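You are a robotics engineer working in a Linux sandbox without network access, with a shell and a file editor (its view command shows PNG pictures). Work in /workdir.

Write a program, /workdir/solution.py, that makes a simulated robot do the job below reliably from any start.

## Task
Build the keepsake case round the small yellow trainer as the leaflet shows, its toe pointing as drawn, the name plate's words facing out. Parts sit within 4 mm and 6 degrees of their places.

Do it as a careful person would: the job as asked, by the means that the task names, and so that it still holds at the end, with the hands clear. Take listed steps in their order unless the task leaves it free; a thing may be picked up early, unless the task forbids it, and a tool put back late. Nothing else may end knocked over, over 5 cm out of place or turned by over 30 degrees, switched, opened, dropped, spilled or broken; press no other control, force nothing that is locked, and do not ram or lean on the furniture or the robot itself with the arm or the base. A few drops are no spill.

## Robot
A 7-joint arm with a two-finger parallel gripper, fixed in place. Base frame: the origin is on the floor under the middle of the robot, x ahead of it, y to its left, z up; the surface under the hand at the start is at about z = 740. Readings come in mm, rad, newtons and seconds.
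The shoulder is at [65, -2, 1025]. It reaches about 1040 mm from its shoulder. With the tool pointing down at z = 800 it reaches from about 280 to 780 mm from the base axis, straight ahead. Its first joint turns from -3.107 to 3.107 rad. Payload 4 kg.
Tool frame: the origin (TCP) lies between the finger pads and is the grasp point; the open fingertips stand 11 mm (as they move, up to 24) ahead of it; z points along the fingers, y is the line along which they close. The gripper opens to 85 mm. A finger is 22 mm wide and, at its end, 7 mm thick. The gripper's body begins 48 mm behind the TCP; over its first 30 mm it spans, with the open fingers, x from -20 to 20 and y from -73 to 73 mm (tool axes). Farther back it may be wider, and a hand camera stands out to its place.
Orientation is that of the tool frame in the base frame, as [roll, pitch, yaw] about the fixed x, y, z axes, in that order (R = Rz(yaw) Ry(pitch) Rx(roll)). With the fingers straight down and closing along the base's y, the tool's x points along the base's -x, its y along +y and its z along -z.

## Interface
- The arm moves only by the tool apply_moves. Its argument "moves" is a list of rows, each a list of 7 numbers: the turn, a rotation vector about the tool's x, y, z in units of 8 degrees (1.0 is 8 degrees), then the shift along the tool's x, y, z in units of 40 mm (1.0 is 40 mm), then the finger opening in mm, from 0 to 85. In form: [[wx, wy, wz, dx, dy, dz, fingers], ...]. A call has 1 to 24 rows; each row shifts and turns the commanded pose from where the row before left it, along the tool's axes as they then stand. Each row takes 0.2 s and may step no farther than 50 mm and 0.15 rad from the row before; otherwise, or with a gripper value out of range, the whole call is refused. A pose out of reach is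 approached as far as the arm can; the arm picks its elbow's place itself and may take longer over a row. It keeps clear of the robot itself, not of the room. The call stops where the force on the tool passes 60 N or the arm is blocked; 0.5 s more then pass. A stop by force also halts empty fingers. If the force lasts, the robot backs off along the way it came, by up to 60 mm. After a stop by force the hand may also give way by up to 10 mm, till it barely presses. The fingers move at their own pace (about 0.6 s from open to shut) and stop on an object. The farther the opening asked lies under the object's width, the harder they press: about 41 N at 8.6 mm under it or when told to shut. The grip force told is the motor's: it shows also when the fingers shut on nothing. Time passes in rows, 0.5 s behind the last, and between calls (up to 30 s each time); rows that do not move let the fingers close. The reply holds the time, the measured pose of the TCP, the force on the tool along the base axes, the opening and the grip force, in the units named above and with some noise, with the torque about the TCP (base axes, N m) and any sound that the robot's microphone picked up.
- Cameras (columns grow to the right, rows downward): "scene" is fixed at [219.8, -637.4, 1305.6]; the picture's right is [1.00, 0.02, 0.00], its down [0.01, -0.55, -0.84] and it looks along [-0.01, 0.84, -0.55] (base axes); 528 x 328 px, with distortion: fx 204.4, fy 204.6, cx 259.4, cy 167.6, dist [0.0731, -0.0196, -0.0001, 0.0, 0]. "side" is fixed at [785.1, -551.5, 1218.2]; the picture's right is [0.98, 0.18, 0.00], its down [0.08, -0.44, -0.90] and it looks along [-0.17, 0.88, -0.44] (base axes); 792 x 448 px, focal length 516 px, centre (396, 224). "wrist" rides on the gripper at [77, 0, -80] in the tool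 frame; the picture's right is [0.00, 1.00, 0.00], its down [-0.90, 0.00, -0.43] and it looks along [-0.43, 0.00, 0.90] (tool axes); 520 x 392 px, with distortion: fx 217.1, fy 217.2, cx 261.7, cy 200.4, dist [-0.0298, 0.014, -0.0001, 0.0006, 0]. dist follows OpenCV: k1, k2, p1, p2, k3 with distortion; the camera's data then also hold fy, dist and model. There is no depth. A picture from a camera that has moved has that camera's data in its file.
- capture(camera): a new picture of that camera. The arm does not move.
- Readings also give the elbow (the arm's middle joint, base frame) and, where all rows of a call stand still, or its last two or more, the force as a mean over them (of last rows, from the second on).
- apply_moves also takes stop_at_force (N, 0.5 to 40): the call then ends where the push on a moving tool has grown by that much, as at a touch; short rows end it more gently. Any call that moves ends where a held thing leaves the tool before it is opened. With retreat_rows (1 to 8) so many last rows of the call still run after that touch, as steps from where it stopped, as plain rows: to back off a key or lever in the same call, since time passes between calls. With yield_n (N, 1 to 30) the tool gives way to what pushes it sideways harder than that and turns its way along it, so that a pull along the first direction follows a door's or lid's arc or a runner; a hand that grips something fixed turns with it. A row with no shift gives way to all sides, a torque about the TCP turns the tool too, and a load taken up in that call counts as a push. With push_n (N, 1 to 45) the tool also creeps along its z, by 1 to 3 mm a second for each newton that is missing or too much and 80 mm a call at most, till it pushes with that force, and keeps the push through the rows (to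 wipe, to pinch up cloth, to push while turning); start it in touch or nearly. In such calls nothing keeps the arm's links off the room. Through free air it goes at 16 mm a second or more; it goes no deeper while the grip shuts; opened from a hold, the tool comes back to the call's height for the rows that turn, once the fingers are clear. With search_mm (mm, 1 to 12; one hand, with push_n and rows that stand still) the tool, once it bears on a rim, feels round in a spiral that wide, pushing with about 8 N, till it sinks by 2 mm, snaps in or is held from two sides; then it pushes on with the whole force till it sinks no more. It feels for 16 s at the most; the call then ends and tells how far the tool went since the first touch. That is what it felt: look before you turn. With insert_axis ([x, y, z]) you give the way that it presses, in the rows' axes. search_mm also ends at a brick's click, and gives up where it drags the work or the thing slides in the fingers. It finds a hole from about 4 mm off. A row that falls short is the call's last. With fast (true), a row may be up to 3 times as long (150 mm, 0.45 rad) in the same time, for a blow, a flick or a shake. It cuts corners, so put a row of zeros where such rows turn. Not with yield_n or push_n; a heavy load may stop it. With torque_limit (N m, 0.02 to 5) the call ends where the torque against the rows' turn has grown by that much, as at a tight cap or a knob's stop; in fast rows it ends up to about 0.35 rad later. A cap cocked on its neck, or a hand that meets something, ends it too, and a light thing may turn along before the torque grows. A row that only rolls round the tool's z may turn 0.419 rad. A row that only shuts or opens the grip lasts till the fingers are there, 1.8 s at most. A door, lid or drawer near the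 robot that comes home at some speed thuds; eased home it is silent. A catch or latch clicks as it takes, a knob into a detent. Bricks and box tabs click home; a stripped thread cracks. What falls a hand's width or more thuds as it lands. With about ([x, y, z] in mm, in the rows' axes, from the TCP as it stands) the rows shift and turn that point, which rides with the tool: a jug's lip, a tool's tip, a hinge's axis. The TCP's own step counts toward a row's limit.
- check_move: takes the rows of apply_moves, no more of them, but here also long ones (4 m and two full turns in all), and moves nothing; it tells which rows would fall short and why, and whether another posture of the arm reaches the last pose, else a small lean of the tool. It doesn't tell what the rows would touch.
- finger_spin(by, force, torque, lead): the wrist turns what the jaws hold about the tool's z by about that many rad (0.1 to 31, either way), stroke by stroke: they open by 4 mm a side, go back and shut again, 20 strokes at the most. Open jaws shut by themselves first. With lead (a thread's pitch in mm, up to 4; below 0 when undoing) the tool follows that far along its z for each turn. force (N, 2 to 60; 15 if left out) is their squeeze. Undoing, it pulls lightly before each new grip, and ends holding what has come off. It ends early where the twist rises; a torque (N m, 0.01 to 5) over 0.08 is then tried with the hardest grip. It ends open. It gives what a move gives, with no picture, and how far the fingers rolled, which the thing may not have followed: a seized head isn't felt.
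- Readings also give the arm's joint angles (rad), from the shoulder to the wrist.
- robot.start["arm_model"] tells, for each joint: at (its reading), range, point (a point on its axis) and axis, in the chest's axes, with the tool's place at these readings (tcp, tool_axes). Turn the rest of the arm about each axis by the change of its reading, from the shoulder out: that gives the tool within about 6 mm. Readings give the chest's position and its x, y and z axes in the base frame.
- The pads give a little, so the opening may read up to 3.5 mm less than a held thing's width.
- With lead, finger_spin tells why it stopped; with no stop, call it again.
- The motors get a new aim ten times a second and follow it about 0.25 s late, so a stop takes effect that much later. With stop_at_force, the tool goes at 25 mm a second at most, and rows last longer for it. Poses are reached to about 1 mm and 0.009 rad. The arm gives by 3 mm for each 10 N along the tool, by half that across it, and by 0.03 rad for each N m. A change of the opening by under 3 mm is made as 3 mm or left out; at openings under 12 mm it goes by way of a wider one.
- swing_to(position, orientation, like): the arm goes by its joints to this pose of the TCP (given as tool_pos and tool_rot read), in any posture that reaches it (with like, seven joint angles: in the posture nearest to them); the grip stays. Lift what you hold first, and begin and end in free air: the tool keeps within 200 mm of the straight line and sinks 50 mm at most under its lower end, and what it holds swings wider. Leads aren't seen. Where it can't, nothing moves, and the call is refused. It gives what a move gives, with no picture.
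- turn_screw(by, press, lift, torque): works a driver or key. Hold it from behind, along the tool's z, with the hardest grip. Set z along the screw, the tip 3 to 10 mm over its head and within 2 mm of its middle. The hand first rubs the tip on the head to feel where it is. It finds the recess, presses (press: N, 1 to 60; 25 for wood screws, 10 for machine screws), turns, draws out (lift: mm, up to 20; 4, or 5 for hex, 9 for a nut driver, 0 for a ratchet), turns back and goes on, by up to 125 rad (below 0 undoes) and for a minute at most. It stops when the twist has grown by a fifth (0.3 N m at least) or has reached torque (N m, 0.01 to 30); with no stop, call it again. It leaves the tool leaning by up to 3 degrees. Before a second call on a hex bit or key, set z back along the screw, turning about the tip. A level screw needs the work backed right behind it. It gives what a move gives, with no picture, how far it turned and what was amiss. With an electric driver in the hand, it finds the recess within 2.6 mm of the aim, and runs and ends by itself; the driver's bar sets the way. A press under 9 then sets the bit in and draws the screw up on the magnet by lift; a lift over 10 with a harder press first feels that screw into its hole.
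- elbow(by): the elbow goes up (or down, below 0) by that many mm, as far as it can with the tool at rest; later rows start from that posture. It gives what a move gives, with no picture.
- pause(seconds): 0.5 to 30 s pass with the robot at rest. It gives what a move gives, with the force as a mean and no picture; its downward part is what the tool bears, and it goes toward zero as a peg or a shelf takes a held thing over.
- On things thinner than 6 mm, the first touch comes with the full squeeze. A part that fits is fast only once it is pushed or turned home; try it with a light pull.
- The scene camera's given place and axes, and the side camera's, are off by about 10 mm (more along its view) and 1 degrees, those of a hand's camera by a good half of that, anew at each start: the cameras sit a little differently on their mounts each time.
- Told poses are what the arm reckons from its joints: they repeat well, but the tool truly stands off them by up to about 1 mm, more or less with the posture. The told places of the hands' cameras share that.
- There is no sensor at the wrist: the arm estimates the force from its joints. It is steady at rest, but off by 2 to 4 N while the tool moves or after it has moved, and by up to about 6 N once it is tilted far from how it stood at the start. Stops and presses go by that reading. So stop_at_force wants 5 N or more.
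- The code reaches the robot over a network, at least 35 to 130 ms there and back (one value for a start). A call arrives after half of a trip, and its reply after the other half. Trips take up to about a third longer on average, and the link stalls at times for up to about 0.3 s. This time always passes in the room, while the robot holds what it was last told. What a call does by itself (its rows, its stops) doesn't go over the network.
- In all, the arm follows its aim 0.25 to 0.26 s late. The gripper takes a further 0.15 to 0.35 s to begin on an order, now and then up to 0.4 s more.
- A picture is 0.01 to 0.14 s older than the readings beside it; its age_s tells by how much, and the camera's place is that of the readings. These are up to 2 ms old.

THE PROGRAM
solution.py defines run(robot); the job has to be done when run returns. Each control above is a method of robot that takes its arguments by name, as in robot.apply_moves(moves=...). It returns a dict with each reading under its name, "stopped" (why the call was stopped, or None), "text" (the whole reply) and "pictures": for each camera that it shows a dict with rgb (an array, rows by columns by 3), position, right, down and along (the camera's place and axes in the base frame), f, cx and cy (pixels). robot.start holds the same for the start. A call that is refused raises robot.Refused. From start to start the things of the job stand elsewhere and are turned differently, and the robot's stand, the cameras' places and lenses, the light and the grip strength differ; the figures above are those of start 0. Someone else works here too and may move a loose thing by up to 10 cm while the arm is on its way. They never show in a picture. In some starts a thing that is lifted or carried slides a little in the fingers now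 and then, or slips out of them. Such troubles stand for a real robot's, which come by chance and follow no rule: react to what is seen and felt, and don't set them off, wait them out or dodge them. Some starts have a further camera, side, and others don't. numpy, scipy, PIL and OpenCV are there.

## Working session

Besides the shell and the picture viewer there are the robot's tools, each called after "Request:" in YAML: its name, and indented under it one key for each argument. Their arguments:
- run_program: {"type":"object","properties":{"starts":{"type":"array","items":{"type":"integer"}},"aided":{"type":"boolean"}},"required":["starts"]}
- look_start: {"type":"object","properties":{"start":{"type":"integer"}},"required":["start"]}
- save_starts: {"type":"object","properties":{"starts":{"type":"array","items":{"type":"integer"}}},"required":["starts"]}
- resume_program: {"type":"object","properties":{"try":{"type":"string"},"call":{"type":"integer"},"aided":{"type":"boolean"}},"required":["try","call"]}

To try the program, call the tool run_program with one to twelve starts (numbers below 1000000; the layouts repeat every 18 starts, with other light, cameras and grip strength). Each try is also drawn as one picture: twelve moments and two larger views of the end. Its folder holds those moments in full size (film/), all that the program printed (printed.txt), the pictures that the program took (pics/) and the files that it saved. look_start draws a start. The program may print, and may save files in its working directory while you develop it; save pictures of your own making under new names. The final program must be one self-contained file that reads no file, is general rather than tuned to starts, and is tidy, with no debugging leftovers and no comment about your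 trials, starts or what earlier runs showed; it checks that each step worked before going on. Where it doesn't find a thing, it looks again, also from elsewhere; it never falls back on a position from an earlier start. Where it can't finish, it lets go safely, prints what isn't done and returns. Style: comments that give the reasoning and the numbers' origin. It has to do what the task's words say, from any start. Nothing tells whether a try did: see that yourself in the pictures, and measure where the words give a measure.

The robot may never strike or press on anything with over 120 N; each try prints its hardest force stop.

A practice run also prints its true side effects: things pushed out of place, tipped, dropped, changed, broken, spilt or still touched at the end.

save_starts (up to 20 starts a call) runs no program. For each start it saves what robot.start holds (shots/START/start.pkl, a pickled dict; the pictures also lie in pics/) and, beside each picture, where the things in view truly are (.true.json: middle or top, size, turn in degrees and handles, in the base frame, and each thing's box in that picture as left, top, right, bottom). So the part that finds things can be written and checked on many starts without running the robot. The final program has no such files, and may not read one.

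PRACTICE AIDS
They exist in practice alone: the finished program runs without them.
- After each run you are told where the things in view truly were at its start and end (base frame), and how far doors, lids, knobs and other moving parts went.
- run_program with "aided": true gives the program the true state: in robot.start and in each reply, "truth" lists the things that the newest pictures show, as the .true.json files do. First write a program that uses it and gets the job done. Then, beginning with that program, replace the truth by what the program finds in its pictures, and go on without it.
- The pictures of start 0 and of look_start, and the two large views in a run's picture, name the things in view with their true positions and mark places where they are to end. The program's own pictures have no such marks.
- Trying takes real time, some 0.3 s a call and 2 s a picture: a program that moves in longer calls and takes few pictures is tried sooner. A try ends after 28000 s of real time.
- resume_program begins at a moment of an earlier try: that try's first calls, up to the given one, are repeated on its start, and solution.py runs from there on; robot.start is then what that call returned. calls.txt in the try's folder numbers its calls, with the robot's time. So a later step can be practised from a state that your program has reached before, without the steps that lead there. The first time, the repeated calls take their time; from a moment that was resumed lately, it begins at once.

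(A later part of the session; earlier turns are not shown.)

```bash
cd /workdir; cat src/f_things.py
```

```text
# --------------------------------------------------------------------------- the kit

def path(*points):
    """The edges from point to point."""
    return np.array(list(zip(points, points[1:])), float)


def outline(x0, x1, y0, y1, z):
    return path((x0, y0, z), (x1, y0, z), (x1, y1, z), (x0, y1, z), (x0, y0, z))


def uprights(spots, z0, z1):
    return np.array([((x, y, z0), (x, y, z1)) for x, y in spots], float)


def box_edges(x0, x1, y0, y1, z0, z1):
    return np.concatenate([outline(x0, x1, y0, y1, z1), outline(x0, x1, y0, y1, z0),
                           uprights(itertools.product((x0, x1), (y0, y1)), z0, z1)])


class Shape:
    """What a thing looks like and what room it takes, in its own frame.

    `spread` is how far it usually stands from where it is expected (a step() about its foot),
    `enough` the share of its edges that shows it to be there, `marks` as for search(), `twins`
    the turns that leave it looking much the same, though it isn't.
    """

    def __init__(self, colours, edges, solids, spread, enough=0.55, marks=None, twins=(), paint=None):
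        self.colours, self.paint, self.glass = colours, paint, colours == 'glass'
        self.edges, self.solids, self.spread = np.concatenate(edges), solids, spread
        self.enough, self.marks, self.twins = enough, marks, twins
        self.foot, self.middle = shift(z=solids.heights[0]), shift(*solids.middle[0])

    def turned(self, pose, way):
        """A pose turned about the shape's middle."""
        return pose @ self.middle @ way @ inv(self.middle)


# All sizes were measured in wrist pictures of the kit. The case's frame has its origin in the
# middle of the felt on the base's top, the plate's slot towards -y. A part's is in its top.
TABLE, TRAY, FLOOR = 740.0, 749.0, 760.0   # heights of the table, both trays and the base's top
FELT, RIM, LID_TOP = (-98, 98, -40, 40), (-129.7, 129.7, -87.8, 66.5), (-128, 128, -65, 65)
POST_HEIGHT, PEG = 102.0, 13.0
FREE = 36.0   # stands in for the depth of a place that has no rim: any touch within half of it is home
NOT_OAK = 'table white pine felt yellow'

BASE = Shape(
    'oak', [outline(*FELT, 1.3), outline(-30.5, 30.5, -78.1, -74.4, 0), outline(*RIM, 0)]
    + [outline(x - 4.8, x + 4.8, y - 4.8, y + 4.8, 0) for x in (-113, 113) for y in (-50, 50)],
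    Boxes.of((*RIM, -20, 0)), (1.5, 1.5, 0.4, 0, 0, 0.5), twins=[180],
    marks=[('felt', ring(*FELT, 0, -6)), ('oak', ring(*FELT, 0, 6)),
           ('oak', ring(*RIM, 0, -6)), (NOT_OAK, ring(*RIM, -20, 8))])

# The felt, and as slight bumps the sockets and the slot: nothing should be stood on their edges.
BASE_MARKS = Boxes.of((*FELT, 0, 1.3), (-31, 31, -79, -74, 0, 0.3),
                      *[(x - 5, x + 5, y - 5, y + 5, 0, 0.3) for x in (-113, 113) for y in (-50, 50)])

# A post has grooves in its +x and +y faces, 3.8 mm wide with a mouth of 6.6 mm at the top.
GROOVES = np.concatenate([path((-3.3, 9, 0), (-3.3, 3, 0), (3.3, 3, 0), (3.3, 9, 0)),
                          path((9, -3.3, 0), (3, -3.3, 0), (3, 3.3, 0), (9, 3.3, 0)),
                          uprights([(-1.9, 9), (1.9, 9), (9, -1.9), (9, 1.9)], -POST_HEIGHT, -10)])
POST = Shape(
    'oak', [GROOVES, path((-3.3, 9, 0), (-9, 9, 0), (-9, -9, 0), (9, -9, 0), (9, -3.3, 0)),
     path((3.3, 9, 0), (9, 9, 0), (9, 3.3, 0)), box_edges(-9, 9, -9, 9, -POST_HEIGHT, 0)[4:],
     box_edges(-4.5, 4.5, -4.5, 4.5, -POST_HEIGHT - PEG, -POST_HEIGHT)[4:]],
    Boxes.of((-9, 9, -9, 9, -POST_HEIGHT, 0), (-4.5, 4.5, -4.5, 4.5, -POST_HEIGHT - PEG, -POST_HEIGHT)),
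    (1.5, 1.5, 0.3, 0, 0, 1.5))

# The back wall is a 4 mm board between two such posts, its felt and grooves towards -y.
WALL_ENDS = shift(x=-113) @ turn(z=-90), shift(x=113) @ turn(z=180)
WALL_BOARD = (-104, 104, -2, 2, -POST_HEIGHT, -2)
WALL = Shape(
    'oak felt', [box_edges(*WALL_BOARD)[:8:2]] + [carry(end, POST.edges) for end in WALL_ENDS],
    Boxes.of(WALL_BOARD) + POST.solids.at(WALL_ENDS[0]) + POST.solids.at(WALL_ENDS[1]),
    (1.5, 1.5, 0.3, 0, 0, 0.5), twins=[180],
    paint=lambda points, normals: 1 * ((normals[:, 1] < -1e-6) & (np.abs(points[:, 0]) < 104)))


def slab(colours, length, height, lean, **more):
    """A 3 mm sheet on its edge, which has play between the rails of its holder and so may lean."""
    span = (-length / 2, length / 2, -1.5, 1.5, -height, 0)
    return Shape(colours, [box_edges(*span)], Boxes.of(span), (2, 0.4, 0.3, lean, 0, 0.3), **more)


SHORT_PANE, LONG_PANE = (slab('glass', length, 100, 1.5, enough=0.45) for length in (90, 216))
PLATE = slab('yellow pine', 60, 30, 3, enough=0.65, paint=lambda points, normals: 1 * (
    (normals[:, 1] < 0) & (np.abs(points[:, 0]) < 27) & (np.abs(points[:, 2] + 11.5) < 9)))

# The lid may lie with one side on the board, tilted by some 4 degrees.
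LID = Shape(
    'oak yellow', [outline(*LID_TOP, -20), outline(-29.5, 29.5, -6.5, 6.5, -0.7)],
    Boxes.of((*LID_TOP, -36, -20), (-30, 30, -7, 7, -20, 0)), (2, 2, 2, 2, 2, 1), enough=0.72,
    paint=lambda points, normals: 1 * (points[:, 2] > -19),
    marks=[('oak', ring(*LID_TOP, -20, -7)), ('oak', ring(*LID_TOP, -20, -35)),
           (NOT_OAK, ring(*LID_TOP, -20, 14))])

# The trainer's origin is under the middle of its sole, its toe towards +x. Its edges are the seams
# between yellow and white: the toe cap, the sole's sides, the eyelet strips and the heel patch.
TRAINER = Shape(
    'yellow',
    [path((41, 19, 33.5), (50.5, 11, 34), (56.8, 1, 34.5), (57.2, -9, 34.5), (50.5, -18, 34), (41, -24, 33.5)),
     path((-54, 22, 20), (-30, 21, 19), (-10, 22, 16), (10, 25, 14), (28, 27, 13), (45, 23, 12)),
     path((-54, -22, 20), (-30, -19, 19), (-5, -21, 15.5), (15, -26, 14), (32, -29, 13), (46, -27.5, 12))]
    + [path((-22, 13 * side, 65), (-21, 20.5 * side, 64), (0, 19.5 * side, 53), (16, 18.5 * side, 44.5),
            (22, 16 * side, 41), (23, 8 * side, 41)) for side in (-1, 1)]
    + [path((-56.5, 22 * side, 22), (-56.5, 22 * side, 47)) for side in (-1, 1)],
    Boxes.of((-80, -22, -19, 19, 0, 62), (-22, 10, -18, 18, 0, 44), (10, 70, -20, 15, 0, 30),
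             (-84, -76, -8, 8, 0, 73)),
    (2, 2, 0.4, 0, 0, 1.5), enough=0.66, twins=[180],
    marks=[('yellow', [(x, y, 36) for x in (-40, -20, 0, 20) for y in (-23, 23)] + [(34, y, 36) for y in (-14, 0, 14)]),
           ('white', [(68, y, 26) for y in (-12, 0, 12)] + [(76, 0, 26)]),
           ('white pine', [(x, 0, 52) for x in (-10, 0, 10)]),
           ('pine table oak felt', ring(-84, 84, -32, 32, 26, 14, 4))])

# The rack holds the wall and the panes, the board the posts and the plate; the trainer stands on it.
RACK_TOP, BOARD_TOP = (-145, 145, -100, 100), (-135, 135, -150, 150)
RACK = Shape(
    'pine', [outline(*RACK_TOP, 0)],
    Boxes.of((*RACK_TOP, -9, 0), *[(x - 13, x + 13, 57, 83, 0, 16) for x in (-113, 113)],
             *[(x - half, x + half, y + 2 * side, y + 8 * side, 0, 18)
               for x, y, half in ((0, 0, 70), (-70, -70, 30), (70, -70, 30)) for side in (-1, 1)]),
    (2, 2, 0.3, 0, 0, 0.7),
    marks=[('pine white', ring(*RACK_TOP, 0, -7)), ('pine white', ring(*RACK_TOP, 0, -50)),
           ('table white oak', ring(*RACK_TOP, 0, 7))])
BOARD = Shape(
    'pine', [outline(*BOARD_TOP, 0)],
    Boxes.of((*BOARD_TOP, -9, 0), *[(x - 13, x + 13, -88, -62, 0, 16) for x in (-105, -45)],
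             *[(-95, -55, -128 + 2 * side, -128 + 8 * side, 0, 9) for side in (-1, 1)]),
    (2, 2, 0.3, 0, 0, 0.7),
    marks=[('pine oak', ring(*BOARD_TOP, 0, -7)), ('pine', ring(*BOARD_TOP, 0, -25)),
           ('table white oak', ring(*BOARD_TOP, 0, 7))])

# The leaflet's origin is the middle of its foot; it leans back (+y) by 25 degrees.
LEAFLET = Shape(
    'white oak yellow felt', [carry(turn(x=-25), path((-210, 0, 292), (-210, 0, 0), (210, 0, 0), (210, 0, 292)))],
    Boxes.of((-212, 212, -3, 6, 0, 295)).at(turn(x=-25)), (3, 3, 0, 0, 0, 1), enough=0.0,
    marks=[('white', [(x, 3, 6) for x in range(-200, 201, 25)]),
           ('table pine oak', [(x, -10, 6) for x in range(-200, 201, 25)]),
           ('white', [(x, 0.466 * z, z) for x in (-200, 200) for z in (30, 70)]),
           ('table pine oak', [(x, 0.466 * z, z) for x in (-224, 224) for z in (30, 70)])])


class Thing:
    """A thing and where it is: `local` is its pose on its `bearer`, which it moves with.

    A thing that stands by itself has no bearer; `level` is the height of its origin then.
    """

    def __init__(self, name, shape, level=None, marks=()):
        self.name, self.shape, self.level, self.marks = name, shape, level, list(marks)
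        self.bearer = self.local = None

    @property
    def pose(self):
        return self.local if self.bearer is None else self.bearer.pose @ self.local

    def put(self, pose, bearer=None):
        self.bearer, self.local = bearer, pose if bearer is None else inv(bearer.pose) @ pose


class Part(Thing):
    """A thing that goes into the case.

    `places` are the poses in the case that are equally right, `entry` is how deep it goes in.
    `holder` and `home` say where the kit keeps it, `sunk` how deep it stands in there.
    `grips` are for when it stands, `holds` as for odd_grips().
    """

    def __init__(self, name, shape, places, entry, grips, holds=(), holder=None, home=None, sunk=FREE, level=None):
        super().__init__(name, shape, level)
        self.places, self.entry, self.grips, self.holds = places, entry, grips, holds
        self.holder, self.home, self.sunk = holder, home, sunk
        self.grip = self.place = None   # as chosen by Job.plan()
        self.taken_from = None          # the pose and the bearer before it was last picked up
        self.as_gripped = None          # how it looked in the fingers before it was lifted
        self.lost_at = None             # where it was last known to be, till it is seen again
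        self.astray = False             # whether it may lie any way
        self.doubtful = False           # whether it has been dropped or missed before

    def miss(self):
        """It wasn't where it seemed to be. Once, it may have been moved; twice, it has fallen."""
        self.astray, self.doubtful = self.astray or self.doubtful, True


class Grip:
    """The tool's pose on a part, for a `spot` of the part that is to lie `depth` behind the tips.

    `taking` and `leaving` are the open hand's poses from the grip outwards, for a part that has fallen.
    """

    def __init__(self, spot, heading, lean, width, cost, depth=11.0, play=22.0):
        self.width, self.cost = width, cost
        self.pose = spot @ pointing_down(heading, lean) @ shift(z=depth - fingertip(width))
        self.opening = min(width + play, 78)
        self.taking = self.leaving = np.array([shift(z=back) @ self.pose for back in (0, 15, 30, 45)])

    def holds(self, gap):
        """Whether the fingers are on the part; the pads may give by 3.5 mm, empty they read under 1."""
        return max(self.width - 3.5, 1.0) < gap < self.width + 2


def edge_grips(width, offsets):
    """From above, 25 mm down a top edge. Upright and central is best: the part can't swing then."""
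    return [Grip(shift(x, 0, -25), heading, lean, width, abs(lean) / 10 + abs(x) / 15)
            for x in offsets for heading in (0, 180) for lean in range(-40, 21, 10)]


POST_GRIPS = [Grip(shift(z=-22), heading, lean, 18, abs(lean) / 10)
              for heading in (0, 90, 180, 270) for lean in range(-40, 21, 10)]
# The case leaves no room to take the trainer by its sides, so the heel's wall is pinched. That
# wall is 7 mm thick and slopes by 7 degrees; with the pads along it, the trainer hangs level.
HEEL = shift(-76.5, 0, 55)
TRAINER_GRIPS = [Grip(HEEL @ turn(y=7), heading, lean, 7, abs(lean) / 8)
                 for heading in (90, 270) for lean in range(-30, 21, 10)]
# The slot is 25 mm from the long pane, too near for the fingers' links: the plate goes by its ends.
PLATE_GRIPS = [Grip(shift(0, y, -5), heading, lean, 60, abs(lean) / 15 + abs(y) / 6)
               for y in (0, -4) for heading in (90, 270) for lean in range(-25, 26, 5)]
# The lid's handle is taken across or by its ends, whichever lets the tool lean out to reach it.
LID_GRIPS = [Grip(shift(z=-6 if abs(lean) < 25 else -3), heading, lean, width, abs(lean) / 15 + width / 60)
             for heading, width in ((0, 14), (90, 60), (180, 14), (270, 60)) for lean in range(-50, 21, 10)]


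@functools.cache
def odd_grips(part):
    """Grips from all sides on a fallen part, the cheaper the more of the pads is on it.

    Its holds are (point, heading, width, slope, how far the fingertips may go past the point crosswise).
    """
    pad = np.array(list(itertools.product(np.arange(-10.75, 11, 0.5), [0], np.arange(-19.75, 0, 0.5))))
    solids, grips = part.shape.solids, []
    for (point, heading, width, slope, beyond), lean in itertools.product(part.holds, range(-180, 180, 10)):
        along, across = np.abs(turn(z=lean)[:2, 0])
        depth = np.clip((beyond - 11 * along) / max(across, 1e-6), -40, 11)
        grip = Grip(shift(*point) @ turn(y=slope), heading, lean, width, abs(point[0]) / 40, depth, play=12)
        area = min(solids.contain(carry(grip.pose, pad + (0, side * (width / 2 - 0.2), fingertip(width)))).sum()
                   for side in (-1, 1)) / 4
        if area > (10 if part.shape is PLATE else 80) and hand(grip.opening).at(grip.pose).gap(solids) > 1:
            grip.cost += 2 * np.log2(440 / area)
            grip.taking = grip.leaving = np.array([grip.pose @ shift(z=-back) for back in (0, 15, 30, 45)])
            grips.append(grip)
    return grips


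def scoops(pane, ground):
    """Grips on a pane that the hand can't line up with as it lies; it is too wide for the jaws.

    One pad goes under an edge at a slant, and raises it till the pane stands between the fingers.
    """
    for side in (0, 90, 180, 270):
        # In the hinge's frame, z leads from the far edge to the near one and y is up from the underside.
        frame = pane.shape.middle @ turn(y=side)
        frame = frame @ turn(z=180 * ((pane.pose @ frame)[2, 1] < 0))
        half, _, depth = np.abs(frame[:3, :3]).T @ pane.shape.solids.half[0]
        hinge, pushes = frame @ shift(0, -1.5, -depth), np.arange(0, 101, 2)
        ahead = carry(pane.pose @ hinge, [[(x, 0, -push) for push in pushes] for x in np.arange(-half, half, 3)])
        stop = min(pushes[(ground.room(ahead) < -3).any(0)], default=np.inf)
        # About a hinge that slopes by much, a pane doesn't swing.
        slants = (20, 35, 50, 60, 70, 82) if abs((pane.pose @ hinge)[2, 0]) < 0.45 else (20,)
        for along, slant, lean in itertools.product(np.linspace(11 - half, half - 11, 2 * int(half / 20) + 1),
                                                    slants, (-20, 0, 20)):
            yield from scoop(pane, ground, hinge @ shift(along), 2 * depth, stop, slant, lean, abs(along) / 30)


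def scoop(pane, ground, hinge, span, stop, slant, lean, cost):
    """One such grip, for either side of the camera, if it can work; the pane slides for `stop` if pushed."""

    def pad(raised, pushed, overlap):
        """The end of the pad, with the edge on it; its z points back along the finger."""
        edge = hinge @ shift(z=-pushed) @ turn(x=-raised) @ shift(z=span)
        return edge @ turn(x=raised - slant) @ shift(z=-overlap) @ turn(y=lean)

    # It reaches as far under the edge as the ground allows; on a flat pane it only meets the edge's face.
    tip = list(itertools.product((-11, 0, 11), (0, -4, -7.5), [0]))
    overlap = next((overlap for overlap in np.arange(12, -2.1, -0.5) if all(
        ground.room(carry(pane.pose @ pad(0, pushed, overlap), tip)).min() > 0.6 for pushed in (-8, 3))), None)
    if overlap is None:
        return
    # On a steep pad the edge rises by friction alone, and only if the pane is pressed against something.
    pressed = overlap < 1 or (pane.pose @ pad(0, 0, 0))[2, 1] < 0.4
    push = stop if pressed else 0
    if push == np.inf:
        return
    # The pad gains on the edge as it rises, so that the edge can't slip off it.
    way = [pad(share * (slant - 10), push + 3 + 8 * share, overlap) for share in np.linspace(1, 0, 6)]
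    way = [shift(*-8 * (way[0] @ turn(y=-lean))[:3, 2]) @ way[0], *way,
           pad(0, -4 - overlap * np.cos(np.radians(slant)), overlap)]
    cost += 5 + slant / 15 + abs(lean) / 10 + 16 / (overlap + 4) + span / 60 + 6 * pressed + push / 30
    for heading in (0, 180):
        # It is taken to be as deep in the hand as it can get; by how much it isn't is felt later.
        grip = Grip(hinge @ shift(0, 1.5, span - overlap - 20) @ turn(y=lean), heading, 0, 3, cost, depth=0, play=29)
        grip.taking = way @ shift(0, grip.opening / 2, fingertip(grip.opening)) @ pointing_down(heading)
        yield grip


def face_holds(xs, zs):
    return [((x, 0, z), heading, 3, 0, 99) for x in xs for z in zs for heading in (0, 180)]


# The fingertips stop 2 mm short of what a post lies on, and just short of the wall's board. For
# the thin plate they go down till they touch.
POST_HOLDS = [((0, 0, z), heading, 18, 0, beyond)
              for z in (-22, -50, -80) for heading in (0, 90, 180, 270) for beyond in (99, 7, 3)]
WALL_HOLDS = ([((x, 0, z), heading, 4, 0, 99) for x in (-50, 0, 50) for z in (-22, -82) for heading in (0, 180)]
              + [((x, 0, z), heading, 18, 0, -2.5 if heading % 180 else 99)
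                 for x in (-113, 113) for z in (-22, -55) for heading in (0, 90, 180, 270)])
PLATE_HOLDS = (face_holds((-24, 0, 24), (-3, -15, -27))
               + [((0, 0, z), heading, 60, 0, beyond) for z in (-10, -15, -20) for heading in (90, 270) for beyond in (99, 2.3)]
               + [((x, 0, -15), heading, 30, 90, 1.8) for x in (-15, 0, 15) for heading in (90, 270)])


def kit():
    """The leaflet, the base and the trays; and the parts in the leaflet's order."""
    base, leaflet = Thing('base', BASE, FLOOR), Thing('leaflet', LEAFLET, TABLE)
    # What stands on a tray at the start tells which way round it is.
    rack = Thing('rack', RACK, TRAY, [('oak felt', [(x, 70, 70) for x in range(-113, 114, 28)])])
    board = Thing('board', BOARD, TRAY, [('oak', [(x, -75, z) for x in (-105, -45) for z in (50, 90)])])

    def either_way(pose):
        return [pose, pose @ turn(z=180)]

    def pane(name, shape, place, home):
        holds = face_holds(np.linspace(-1, 1, 5) * (shape.solids.half[0, 0] - 12), (-12, -50, -88))
        return Part(name, shape, either_way(place), POST_HEIGHT, edge_grips(3, (0, -15, 15)), holds, rack, home, 18)

    def post(name, place, x):
        return Part(name, POST, [place], PEG, POST_GRIPS, POST_HOLDS, board, shift(x, -75, 118), 16)

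    parts = [
        Part('back wall', WALL, [shift(0, 50, POST_HEIGHT)], PEG, edge_grips(4, (0, -15, 15)),
             WALL_HOLDS, rack, shift(0, 70, 118), 16),
        post('left post', shift(-113, -50, POST_HEIGHT), -105),
        post('right post', shift(113, -50, POST_HEIGHT) @ turn(z=90), -45),
        Part('trainer', TRAINER, [shift(0.7, 0.7, 1)], FREE, TRAINER_GRIPS, level=TRAY),
        pane('left pane', SHORT_PANE, shift(-113, 0, 100) @ turn(z=90), shift(-70, -70, 100)),
        pane('right pane', SHORT_PANE, shift(113, 0, 100) @ turn(z=90), shift(70, -70, 100)),
        pane('long pane', LONG_PANE, shift(0, -50, 100), shift(0, 0, 100)),
        Part('name plate', PLATE, [shift(0, -76.25, 22)], 8, PLATE_GRIPS,
             PLATE_HOLDS, board, shift(-75, -128, 30), 9),
        Part('lid', LID, either_way(shift(z=128)), 5, LID_GRIPS, level=TRAY + 36)]
    return [leaflet, base, board, rack], parts
```

```bash
cd /workdir; cat src/f_zlost.py; cat dev/mkx.sh; ls dev; cat dev/tail.py
```

```text
# --------------------------------------------------------------------------- finding what has fallen

def tinted(colour, panes):
    """A colour as it shows through a number of panes, each of which pulls it towards blue-green."""
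    return (-0.14, 0.06) + 0.68 ** panes * (np.array(colour) - (-0.14, 0.06))


class Clues:
    """Where a view shows colours that the known things don't account for.

    `known` are (boxes, their materials). For each material that is `wanted`, `odds` tells pixel by
    pixel how much better it fits there than what is known, as a logarithm.
    """

    def __init__(self, view, mount, cast, known, wanted):
        self.view, self.mount, self.eye = view, mount, view.eye(mount)
        rays, size = view.rays(mount)[::2, ::2], view.rgb.shape[1::-1]
        depths = {}
        for boxes, names in known + [(view.in_front, 'mixed')]:
            depth = boxes.depth(self.eye, rays.reshape(-1, 3), slack=-7 * (names == 'mixed'))
            depth = cv2.resize(depth.reshape(rays.shape[:2]), size, interpolation=cv2.INTER_NEAREST)
            depths[names] = np.minimum(depths.get(names, np.inf), depth)
        glass = depths.pop('glass', np.inf)
        self.depth = np.min(list(depths.values()), axis=0)
        seen = np.minimum(cv2.GaussianBlur(chroma(view), (0, 0), 0.8) - cast, (1.0, 0.75))

        def around(mask):
            return cv2.dilate(mask.astype(np.uint8), np.ones((5, 5))) > 0

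        def like(one, two):
            """From 0 to 1, for a range of colours. Strong ones vary more, the second ratio twice as much."""
            spread = (0.012 + 0.06 * np.linalg.norm(two)) * np.array([1, 2])
            off, way = (seen - one) / spread, (two - one) / spread + 1e-6
            return np.exp(-0.5 * ((off - np.clip(off @ way / (way @ way), 0, 1)[..., None] * way) ** 2).sum(2))

        glazed, bare = around(glass < self.depth), around(glass >= self.depth)

        def shows(name, panes=0):
            """Whether a material shows, through the known panes and `panes` more."""
            colour = np.array(MATERIALS[name])
            plain = like(tinted(colour, 0.6), tinted(colour, 1.6)) if panes else like(0.75 * colour, 1.2 * colour)
            return np.maximum(bare * plain, glazed * like(tinted(colour, 1.5 * panes), tinted(colour, 1.4 + 1.5 * panes)))

        zones = {name: np.any([around(depth == self.depth) for names, depth in depths.items() if name in names], axis=0)
                 for name in MATERIALS if any(name in names for names in depths)}
        usual = np.max([zone * shows(name) for name, zone in zones.items()], axis=0).clip(0.15)
        odds = [np.max([zone * shows(name, 1) for name, zone in zones.items()], axis=0) if sought == 'glass'
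                else shows(sought) for sought in wanted]
        # A pane may mirror anything, so any strange colour is as likely with it as without.
        least = 0.2 if wanted == ['glass'] else 0.05
        self.odds = np.log((least + np.array(odds)) / (0.05 + usual)).astype(np.float32)
        # Nothing is gained on things of many colours. Glass isn't told from the blend along a rim.
        mixed = around(depths['mixed'] == self.depth)
        self.odds[:, mixed] = self.odds[:, mixed].clip(max=0)
        if wanted == ['glass']:
            self.odds[:, mixed | (sum(around(depth == self.depth) for depth in depths.values()) > 1)] = 0
        self.odds[:, view.image.mean(2) < 14] = 0

    def softened(self, width, strict):
        """A copy in which the odds are a mean over `width` mm at the table, those below 0 scaled by `strict`."""
        clues = copy.copy(self)
        pixels = 0.4 * width * self.view.focal[0] / (self.eye[2] - TABLE)
        clues.odds = np.array([cv2.GaussianBlur(np.maximum(odds, strict * odds), (0, 0), pixels) for odds in self.odds])
        return clues

    def score(self, points, normals, kinds):
        """The odds summed over the pixels that a skin covers; a normal is as long as its patch is large."""
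        sight = self.eye - points
        distance = np.linalg.norm(sight, axis=-1)
        area = np.maximum((normals * sight).sum(-1), 0) / distance ** 3
        pixels = np.round(self.view.pixels(points, self.mount)).astype(int)
        column, row = np.moveaxis(np.clip(pixels, 0, np.array(self.depth.shape[::-1]) - 1), -1, 0)
        shown = (pixels[..., 0] == column) & (pixels[..., 1] == row) & (distance < self.depth[row, column] + 2)
        return (area * shown * self.odds[kinds, row, column]).sum(-1) * self.view.focal.prod()


def skin(solids, pitch):
    """Points on the faces of boxes, about `pitch` apart, and normals as long as their share of the area."""
    points, normals = [], []
    for middle, axes, half in zip(solids.middle, solids.axes, solids.half):
        counts = np.ceil(2 * half / pitch).astype(int)
        for way, side in itertools.product(range(3), (-1, 1)):
            ticks = [[side] if k == way else (2 * np.arange(n) + 1) / n - 1 for k, n in enumerate(counts)]
            face = np.stack(np.meshgrid(*ticks), -1).reshape(-1, 3) * half @ axes.T + middle
            points.append(face)
            normals.append(np.tile(side * axes[:, way] * 4 * half.prod() / half[way] / len(face), (len(face), 1)))
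    points, normals = np.concatenate(points), np.concatenate(normals)
    return points, normals


class Cover:
    """Rates poses of a shape by how well it covers the clues, and by whether it could lie so.

    The shape is taken as points, `fine` of them along its diagonal. While a pose is still far off,
    what speaks against it counts only by the share `strict`.
    """

    def __init__(self, shape, clues, ground, fine, strict=1.0):
        self.size = np.linalg.norm(np.ptp(shape.edges.reshape(-1, 3), axis=0))
        points, normals = skin(shape.solids, self.size / fine)
        outer = ~shape.solids.contain(points + 0.5 * normals / np.linalg.norm(normals, axis=1)[:, None])
        self.points, self.normals = points[outer], normals[outer]
        self.kinds = shape.paint(self.points, self.normals) if shape.paint else 0
        self.clues, self.ground = [clue.softened(self.size / fine, strict) for clue in clues], ground
        # What a perfect match would score, were the odds 1.
        self.worth = np.linalg.norm(self.normals, axis=1).sum() / 4 * sum(
            (clue.view.focal[0] / (clue.eye[2] - TABLE)) ** 2 for clue in clues)

    def spots(self, poses):
        return spread_over(poses, self.points)

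    def __call__(self, poses):
        spots, normals = self.spots(poses), self.normals @ poses[:, :3, :3].transpose(0, 2, 1)
        score = sum(clue.score(spots, normals, self.kinds) for clue in self.clues) / self.worth
        room = self.ground.room(spots)
        # It neither floats nor sinks in, and it rather lies low.
        return (score - 0.004 * np.maximum(room.min(1) - 2, 0) - 0.1 * np.clip(-room - 1, 0, 10).mean(1)
                - 0.001 * (spots[..., 2].mean(1) - TABLE))


class Ground:
    """The height of what is known, in cells of 2 mm round a point."""

    def __init__(self, solids, middle, radius=500):
        self.corner, self.heights = middle[:2] - radius, np.full((radius, radius), TABLE, np.float32)
        points = skin(solids, 1.5)[0]
        np.maximum.at(self.heights, self.cells(points), points[:, 2])

    def cells(self, points):
        cells = np.clip((points[..., :2] - self.corner) / 2, 0, len(self.heights) - 1).astype(int)
        return cells[..., 0], cells[..., 1]

    def room(self, points):
        return points[..., 2] - self.heights[self.cells(points)]

    def snapped(self, shape, pose):
        """What lies within 3 mm of flat on level ground lies exactly so; the pictures tell that less well."""
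        up = pose[2, :3]
        square = pose[:3, np.abs(up).argmax()] * np.sign(up[np.abs(up).argmax()])
        middle = shift(*(pose @ shape.middle)[:3, 3])
        flat = middle @ turn(*np.degrees(np.cross(square, (0, 0, 1)))) @ inv(middle) @ pose
        points = skin(shape.solids, 8)[0]
        spots = carry(flat, points)
        room = self.room(spots[spots[:, 2] < spots[:, 2].min() + 0.3])
        flat = shift(z=-room.min()) @ flat
        return flat if np.ptp(room) < 0.5 and np.abs(carry(flat, points) - carry(pose, points)).max() < 3 else pose

    def level_spots(self, shape, way, frames):
        """Poses, turned by `way` and any yaw, in which a shape rests on level ground with room round it."""
        # The table's edges aren't known, but between the things that stand on it there is table.
        firm = cv2.fillConvexPoly(np.zeros(self.heights.shape, np.uint8), cv2.convexHull(
            np.argwhere(self.heights.T > TABLE).astype(np.int32)), 1) > 0
        firm = minimum_filter(firm, 9) & (maximum_filter(self.heights, 9) == minimum_filter(self.heights, 9))
        start = way @ inv(shape.middle)
        start = shift(z=-shape.solids.at(start).heights[0]) @ start
        points = carry(start, skin(shape.solids, 12)[0])
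        grid = [shift(x, y) for x in range(-180, 181, 36) for y in range(-180, 181, 18)]
        poses = (np.array(frames)[:, None, None] @ np.array(grid)[:, None]
                 @ [turn(z=yaw) for yaw in range(0, 360, 20)]).reshape(-1, 4, 4)
        feet = self.cells(spread_over(poses, points[points[:, 2] < 0.3]))
        poses[:, 2, 3] = self.heights[feet].min(1)
        poses = poses[firm[feet].all(1) & (np.ptp(self.heights[feet], axis=1) < 0.5) & (poses[:, 2, 3] < FLOOR + 2)]
        spots = spread_over(poses, points)
        beside = maximum_filter(self.heights, 21)[self.cells(spots)].max(1)
        return poses[(self.room(spots).min(1) > -0.5) & (beside < poses[:, 2, 3] + 25)] @ start


def likely_poses(shape, clues, ground, middle, radius, guesses=()):
    """The poses, lying any way, in which a shape best covers the clues; the best comes first.

    Thousands of random poses climb uphill in ever smaller steps, and the worse ones drop out.
    """
    random = np.random.default_rng(0)
    cover = Cover(shape, clues, ground, 7, 0.3)
    places = np.r_[middle[:2], TABLE] + random.uniform((-radius, -radius, 0), (radius, radius, 150), (200000, 3))
    promise = sum(np.max([clue.score(places[:, None], (clue.eye - places)[:, None], kind)
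                          for kind in range(len(clue.odds))], axis=0) for clue in cover.clues)
    poses = np.tile(np.eye(4), (4000, 1, 1))
    poses[:, :3, 3] = places[np.argsort(-promise)[:8000:2]]
    poses[:, :3, :3] = Rotation.random(len(poses), random).as_matrix()
    # Half of them start square to the table, as things mostly lie.
    poses[::2, :3, :3] = (Rotation.from_euler('z', random.uniform(0, 7, (2000, 1))).as_matrix()
                          @ SQUARE_TURNS[random.integers(24, size=2000), :3, :3])
    poses = poses @ inv(shape.middle)
    poses[:, 2, 3] -= ground.room(cover.spots(poses)).min(1).clip(0)
    for keep, rounds, fine, strict in ((800, 20, 7, 0.2), (200, 50, 10, 0.5), (40, 150, 20, 1.0)):
        cover = Cover(shape, clues, ground, fine, strict)
        scores = cover(poses)
        poses = np.array([*poses[np.argsort(-scores)[:keep]], *guesses])
        scores, count = cover(poses), len(poses)
        for _ in range(rounds):
            # A step moves some of the freedoms, by little or much; now and then it turns the shape over.
            steps = random.normal(size=(count, 6)) * (random.random((count, 6)) < 0.5) * random.lognormal(size=(count, 1))
            moves = np.tile(np.eye(4), (count, 1, 1))
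            moves[:, :3, 3] = steps[:, :3] * cover.size / fine / 5
            moves[:, :3, :3] = Rotation.from_rotvec(steps[:, 3:] / fine).as_matrix()
            over = random.random(count) < 0.15
            moves[over] = SQUARE_TURNS[random.integers(24, size=over.sum())]
            moved = shape.turned(poses, moves)
            tried = cover(moved)
            poses[tried > scores], scores = moved[tried > scores], np.maximum(tried, scores)
    return poses[np.argsort(-scores)], cover


SQUARE_TURNS = np.array([turn(*vector) for vector in Rotation.create_group('O').as_rotvec(degrees=True)])


def best_fit(shape, poses, cover, views, mount, others):
    """Refine the best few of `poses` by their edges, each also in the ways round that look alike."""
    starts = []
    corners = shape.solids.half[0] * list(itertools.product((-1, 1), repeat=3))
    for pose in poses:
        spots = carry(pose @ shape.middle, corners)
        if len(starts) < 4 and all(np.linalg.norm(spots[:, None] - other, axis=2).min(1).max() > 5 for _, other in starts):
            starts.append((pose, spots))
    if shape.glass:
        views = [view.keen() for view in views]

    def refined(pose, reaches):
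        fit = Fit(shape.edges, shape.solids, pose, others, views, mount, pose @ shape.middle,
                  (4, 4, 4, 6, 6, 6), reaches=reaches)
        fit.colours = cover(fit.pose[None])[0]
        fit.merit = fit.support + 0.5 * fit.colours / max(cover(poses[:1])[0], 0.1)
        return fit

    fit = max((refined(pose, reaches) for pose, _ in starts for reaches in ((9, 6, 4, 3, 2, 1.5), (3, 3, 2, 1.5))),
              key=lambda fit: fit.merit)
    alike = [way for way in SQUARE_TURNS if np.abs(np.abs(way[:3, :3]) @ corners[-1] - corners[-1]).max() < 6]
    fits = [refined(shape.turned(fit.pose, way), (3, 2, 1.5)) for way in alike]
    note('ways', np.sort([fit.merit for fit in fits])[::-1])
    return max(fits, key=lambda fit: fit.merit)


def by_its_grooves(pose, views, mount, others):
    """A post's pose, turned so that the two faces with dark middle stripes are its +x and +y."""
    ways, stripes = [pose @ turn(z=90 * k) for k in range(4)], []
    for way in ways:
        face, seen = carry(way, [[(9, y, z) for y in np.arange(-6.5, 7)] for z in range(-90, -14, 5)]), []
        for view in views:
            eye = carry(inv(way), view.eye(mount))
            shown = view.shows(face[:, 7], mount) & ~others.hide(view.eye(mount), face[:, 7])
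            if eye[0] - 9 > max(0.6 * abs(eye[1]), 0.2 * abs(eye[2] + 50)) and shown.sum() > 4:
                light = np.log(np.median(sample(view.image, view.pixels(face[shown], mount)).sum(2), axis=0) + 20)
                seen.append(min(light[:4].max(), light[-4:].max()) - light[4:-4].min())
        stripes.append(max(seen, default=0.5))   # a groove makes about 1, a plain face 0
    note('grooves', np.array(stripes))
    return ways[np.argmax(stripes + np.roll(stripes, -1))]
#!/bin/bash
cd /workdir; (cat src/[a-z]_*.py dev/tail.py dev/drop.py dev/exp_rec.py; echo "KINDS=$1"; echo "UP=${2:-0.2}") > solution.py; python3 -m py_compile solution.py && wc -l solution.py
F018.pkl
F020.pkl
F024.pkl
Ms.pkl
Ms2.pkl
P018.pkl
P020.pkl
P024.pkl
cal0.py
cal1.py
d.py
drop.py
ed.py
exp_drop.py
exp_mech.py
exp_raise.py
exp_rec.py
felt.py
lg.sh
load5.py
lost.py
m1.pkl
mk.sh
mkx.sh
mont.py
motion.py
off.py
plan.py
r.py
resc.py
shoe3d.py
shoeC.pkl
slides.py
t.py
tail.py
top.py
vis0.py
vw.py

# ---- development tail (never in the final program)
import pickle as _pk, time as _time
np.set_printoptions(precision=2, suppress=True, linewidth=220)
_D = dict(job=None, views=[], truth={}, seen={})
_NAMES = {'base':'oak case base','rack':'pane rack','board':'case lid board','leaflet':'leaflet','back wall':'case back wall','left post':'grooved post','right post':'grooved post','trainer':'small yellow trainer','left pane':'short pane','right pane':'short pane','long pane':'long pane','name plate':'name plate','lid':'oak case lid'}
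_CENTRE = {'base':(0,-10.6,-9.5),'rack':(0,0,4.5),'board':(0,0,3.5),'leaflet':(0,96,132),'back wall':(0,0,-57.5),'left post':(0,0,-57.5),'right post':(0,0,-57.5),'trainer':(-.75,-.85,36.5),'left pane':(0,0,-50),'right pane':(0,0,-50),'long pane':(0,0,-50),'name plate':(0,0,-15),'lid':(0,0,-18)}
_LOG=open('log.txt','w')
def _log(*a): print(*a,file=_LOG,flush=True)
def _err(thing, pose):
    L=[t for t in _D.get('last_truth') or [] if t['name']==_NAMES[thing.name]]
    if not L: return ''
    c=carry(pose,_CENTRE[thing.name]); t=min(L,key=lambda t:np.linalg.norm(c-t['centre']))
    e=(t['centre']-c)@pose[:3,:3]; per=90 if 'post' in thing.name or thing.name in('rack','board') else 180
    return ' TRUE-EST[%.1f %.1f %.1f yaw %.1f tilt %s]'%(*e,(t['yaw']-yaw_of(pose)+per/2)%per-per/2,t['tilt'])
def note(tag,*a):
    job=_D['job']; out=[]; thing=None
    for x in a:
        if isinstance(x,Thing): thing=x; out.append(x.name)
        elif isinstance(x,Fit): out.append('{sup %.2f/%.2f n%d d %s ±%s%s}'%(x.support,x.weakest,len(x.hits),np.round(x.change[:6],1),np.round(x.doubt[:6],1),_err(thing,x.pose) if thing and tag!='gripped' or thing and x is a[-1] else ''))
        elif isinstance(x,float): out.append('%.1f'%x)
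        else: out.append(str(x))
    if thing is not None and tag in('in hand','gripped','hover'): out.append('believed'+_err(thing,thing.pose))
    if tag in('SLID','slipped'): _print(tag,out[0])
    _log('%6.1f v%d %s:'%(job.arm.reading.get('clock',0),len(_D['views'])-1,tag),*out)
class _Spy:
    def __init__(s,r): s._r=r; s.start=r.start; s.Refused=r.Refused
    def __getattr__(s,n):
        f=getattr(s._r,n)
        def call(**k):
            r=f(**k)
            if r.get('stopped') or r.get('sound'): _log('   [%s] %.1f stopped=%s sound=%s F=%s gap=%s'%(n,r.get('clock',0),r.get('stopped'),r.get('sound'),r.get('wrist_force'),r.get('finger_gap')))
            if n=='capture':
                _D['last_truth']=r.get('truth'); _D['pic']=r['pictures']
                job=_D['job']; held=job.held
                _D['views'].append(dict(pic=r['pictures'],tool=job.arm.pose,gap=job.arm.gap,truth=r.get('truth'),mount=job.mount,held=held and (held.name,held.local),things={t.name:t.pose for t in job.things if t.local is not None},clock=job.arm.reading.get('clock')))
                for t in r.get('truth') or []:
                    L=_D['seen'].setdefault(t['name'],[])
                    if not any(np.linalg.norm(np.subtract(t['centre'],u['centre']))<3 for u in L):
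                        if len(L)>=(2 if t['name'] in('grooved post','short pane') else 1) and not(held and _NAMES[held.name]==t['name']): _log('   TRUTH NEW',t['name'],t['centre'],t['yaw'],t['tilt'],'was',L[-1]['centre'],L[-1]['yaw'])
                        L.append(t)
            return r
        return call
import builtins; _print=builtins.print
def print(*a,file=None,**k):
    _print(*a,file=_LOG,flush=True)
    if file is None: _print(*a)
_init=Bench.__init__
def _init2(self,robot): _D['job']=self; _init(self,robot)
Bench.__init__=_init2
_run=run
def run(robot):
    t=_time.process_time()
    try: _run(_Spy(robot))
    finally:
        print('cpu %.0f'%(_time.process_time()-t)); _pk.dump(_D['views'],open('views.pkl','wb'))
```

```bash
cd /workdir; cat dev/drop.py dev/exp_rec.py; cat dev/lg.sh; ls; ls tries 2>/dev/null | tail -5; cp -r src src_v7
```

```text
# ---- practice only: emulate a slip by opening the fingers on the way
_rng=None; _armed={}
_swing=Arm.swing
def _swing2(self,pose,joints,halvings=3):
    job=_D['job']; held=job.held
    if held is None or not _armed.get(held.name): return _swing(self,pose,joints,halvings)
    f=_armed[held.name].pop(0); f=f*f*(3-2*f); q0=np.array(self.reading['joint angles'])
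    n=int(np.linalg.norm((pose-self.aim)[:3,3])/25)+int(np.abs(joints-q0).max()/.14)+2
    c0=self.aim[:3,3]-self.forward(q0)[0][:3,3]; c1=pose[:3,3]-self.forward(joints)[0][:3,3]
    P=[shift(*(c0*(1-t)+c1*t))@self.forward(q0+(joints-q0)*t)[0] for t in np.linspace(0,1,n+1)[1:]]
    k=max(0,min(int(f*n)-2,n-2))
    if k: self.line(*P[:k],speed=200)
    self.opening=held.grip.width+14; self.line(*P[k:k+4],speed=150)
    print('DROP',held.name,round(f,2)); self.reading=dict(self.reading,stopped='the held thing left the tool')
    self.aim=self.pose
    return self.reading['stopped']
Arm.swing=_swing2
_travel=Bench.travel
def _travel2(self,goal):
    held=self.held
    if held and _armed.get(held.name) and _armed[held.name][0]<0:
        f=-_armed[held.name].pop(0); arm=self.arm; P=self.column(arm.aim,self.load(),self.safe+10); k=max(1,int(f*(len(P)-1)))
        arm.line(*P[1:k+1]); arm.opening=held.grip.width+14; arm.line(shift(z=20)@arm.aim); arm.rest_a_moment()
        print('DROP',held.name,-round(f,2)); self.checked('the held thing left the tool')
    return _travel(self,goal)
Bench.travel=_travel2

def _run(robot):
    job=Job(robot); job.survey()
    rng=np.random.default_rng(int(abs(robot.start['tool_pos'][0]*1000)))
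    names=KINDS[rng.integers(len(KINDS))]
    for name in names: _armed[name]=[min(1,rng.uniform(.1,1.2)) if rng.random()>UP else -rng.uniform(.2,1)]
    last=max(k for k,p in enumerate(job.parts) if p.name in names)
    to_do=list(job.parts[:last+1])
    while to_do:
        part=to_do[0]
        try:
            job.build_in(part)
            if part.name in names: print('IN',part.name)
            to_do[:1]=job.disturbed()
        except Stuck as t:
            print('STUCK',part.name,t); job.stand_clear(); to_do.pop(0); part.lost_at=None
            if job.held or part.shape is WALL: return
    job.stand_clear()
#!/bin/bash
# lg.sh run pattern [n]
grep -E "$2" /workdir/runs/$1/log.txt | sed -e 's/±\[[^]]*\]//g' -e 's/  */ /g' -e 's/TRUE-EST/E/g' -e 's/\[ /[/g' | cut -c1-${4:-210} | head -${3:-60}
__pycache__
dev
pics
runs
shots
solution.py
src
src_v1
src_v2
src_v3
src_v4
src_v5
src_v6
start0
summary.txt
```

```bash
cd /workdir; bash dev/mkx.sh "[['left pane','right pane','long pane']]" 0.15
```

```text
2105 solution.py
```

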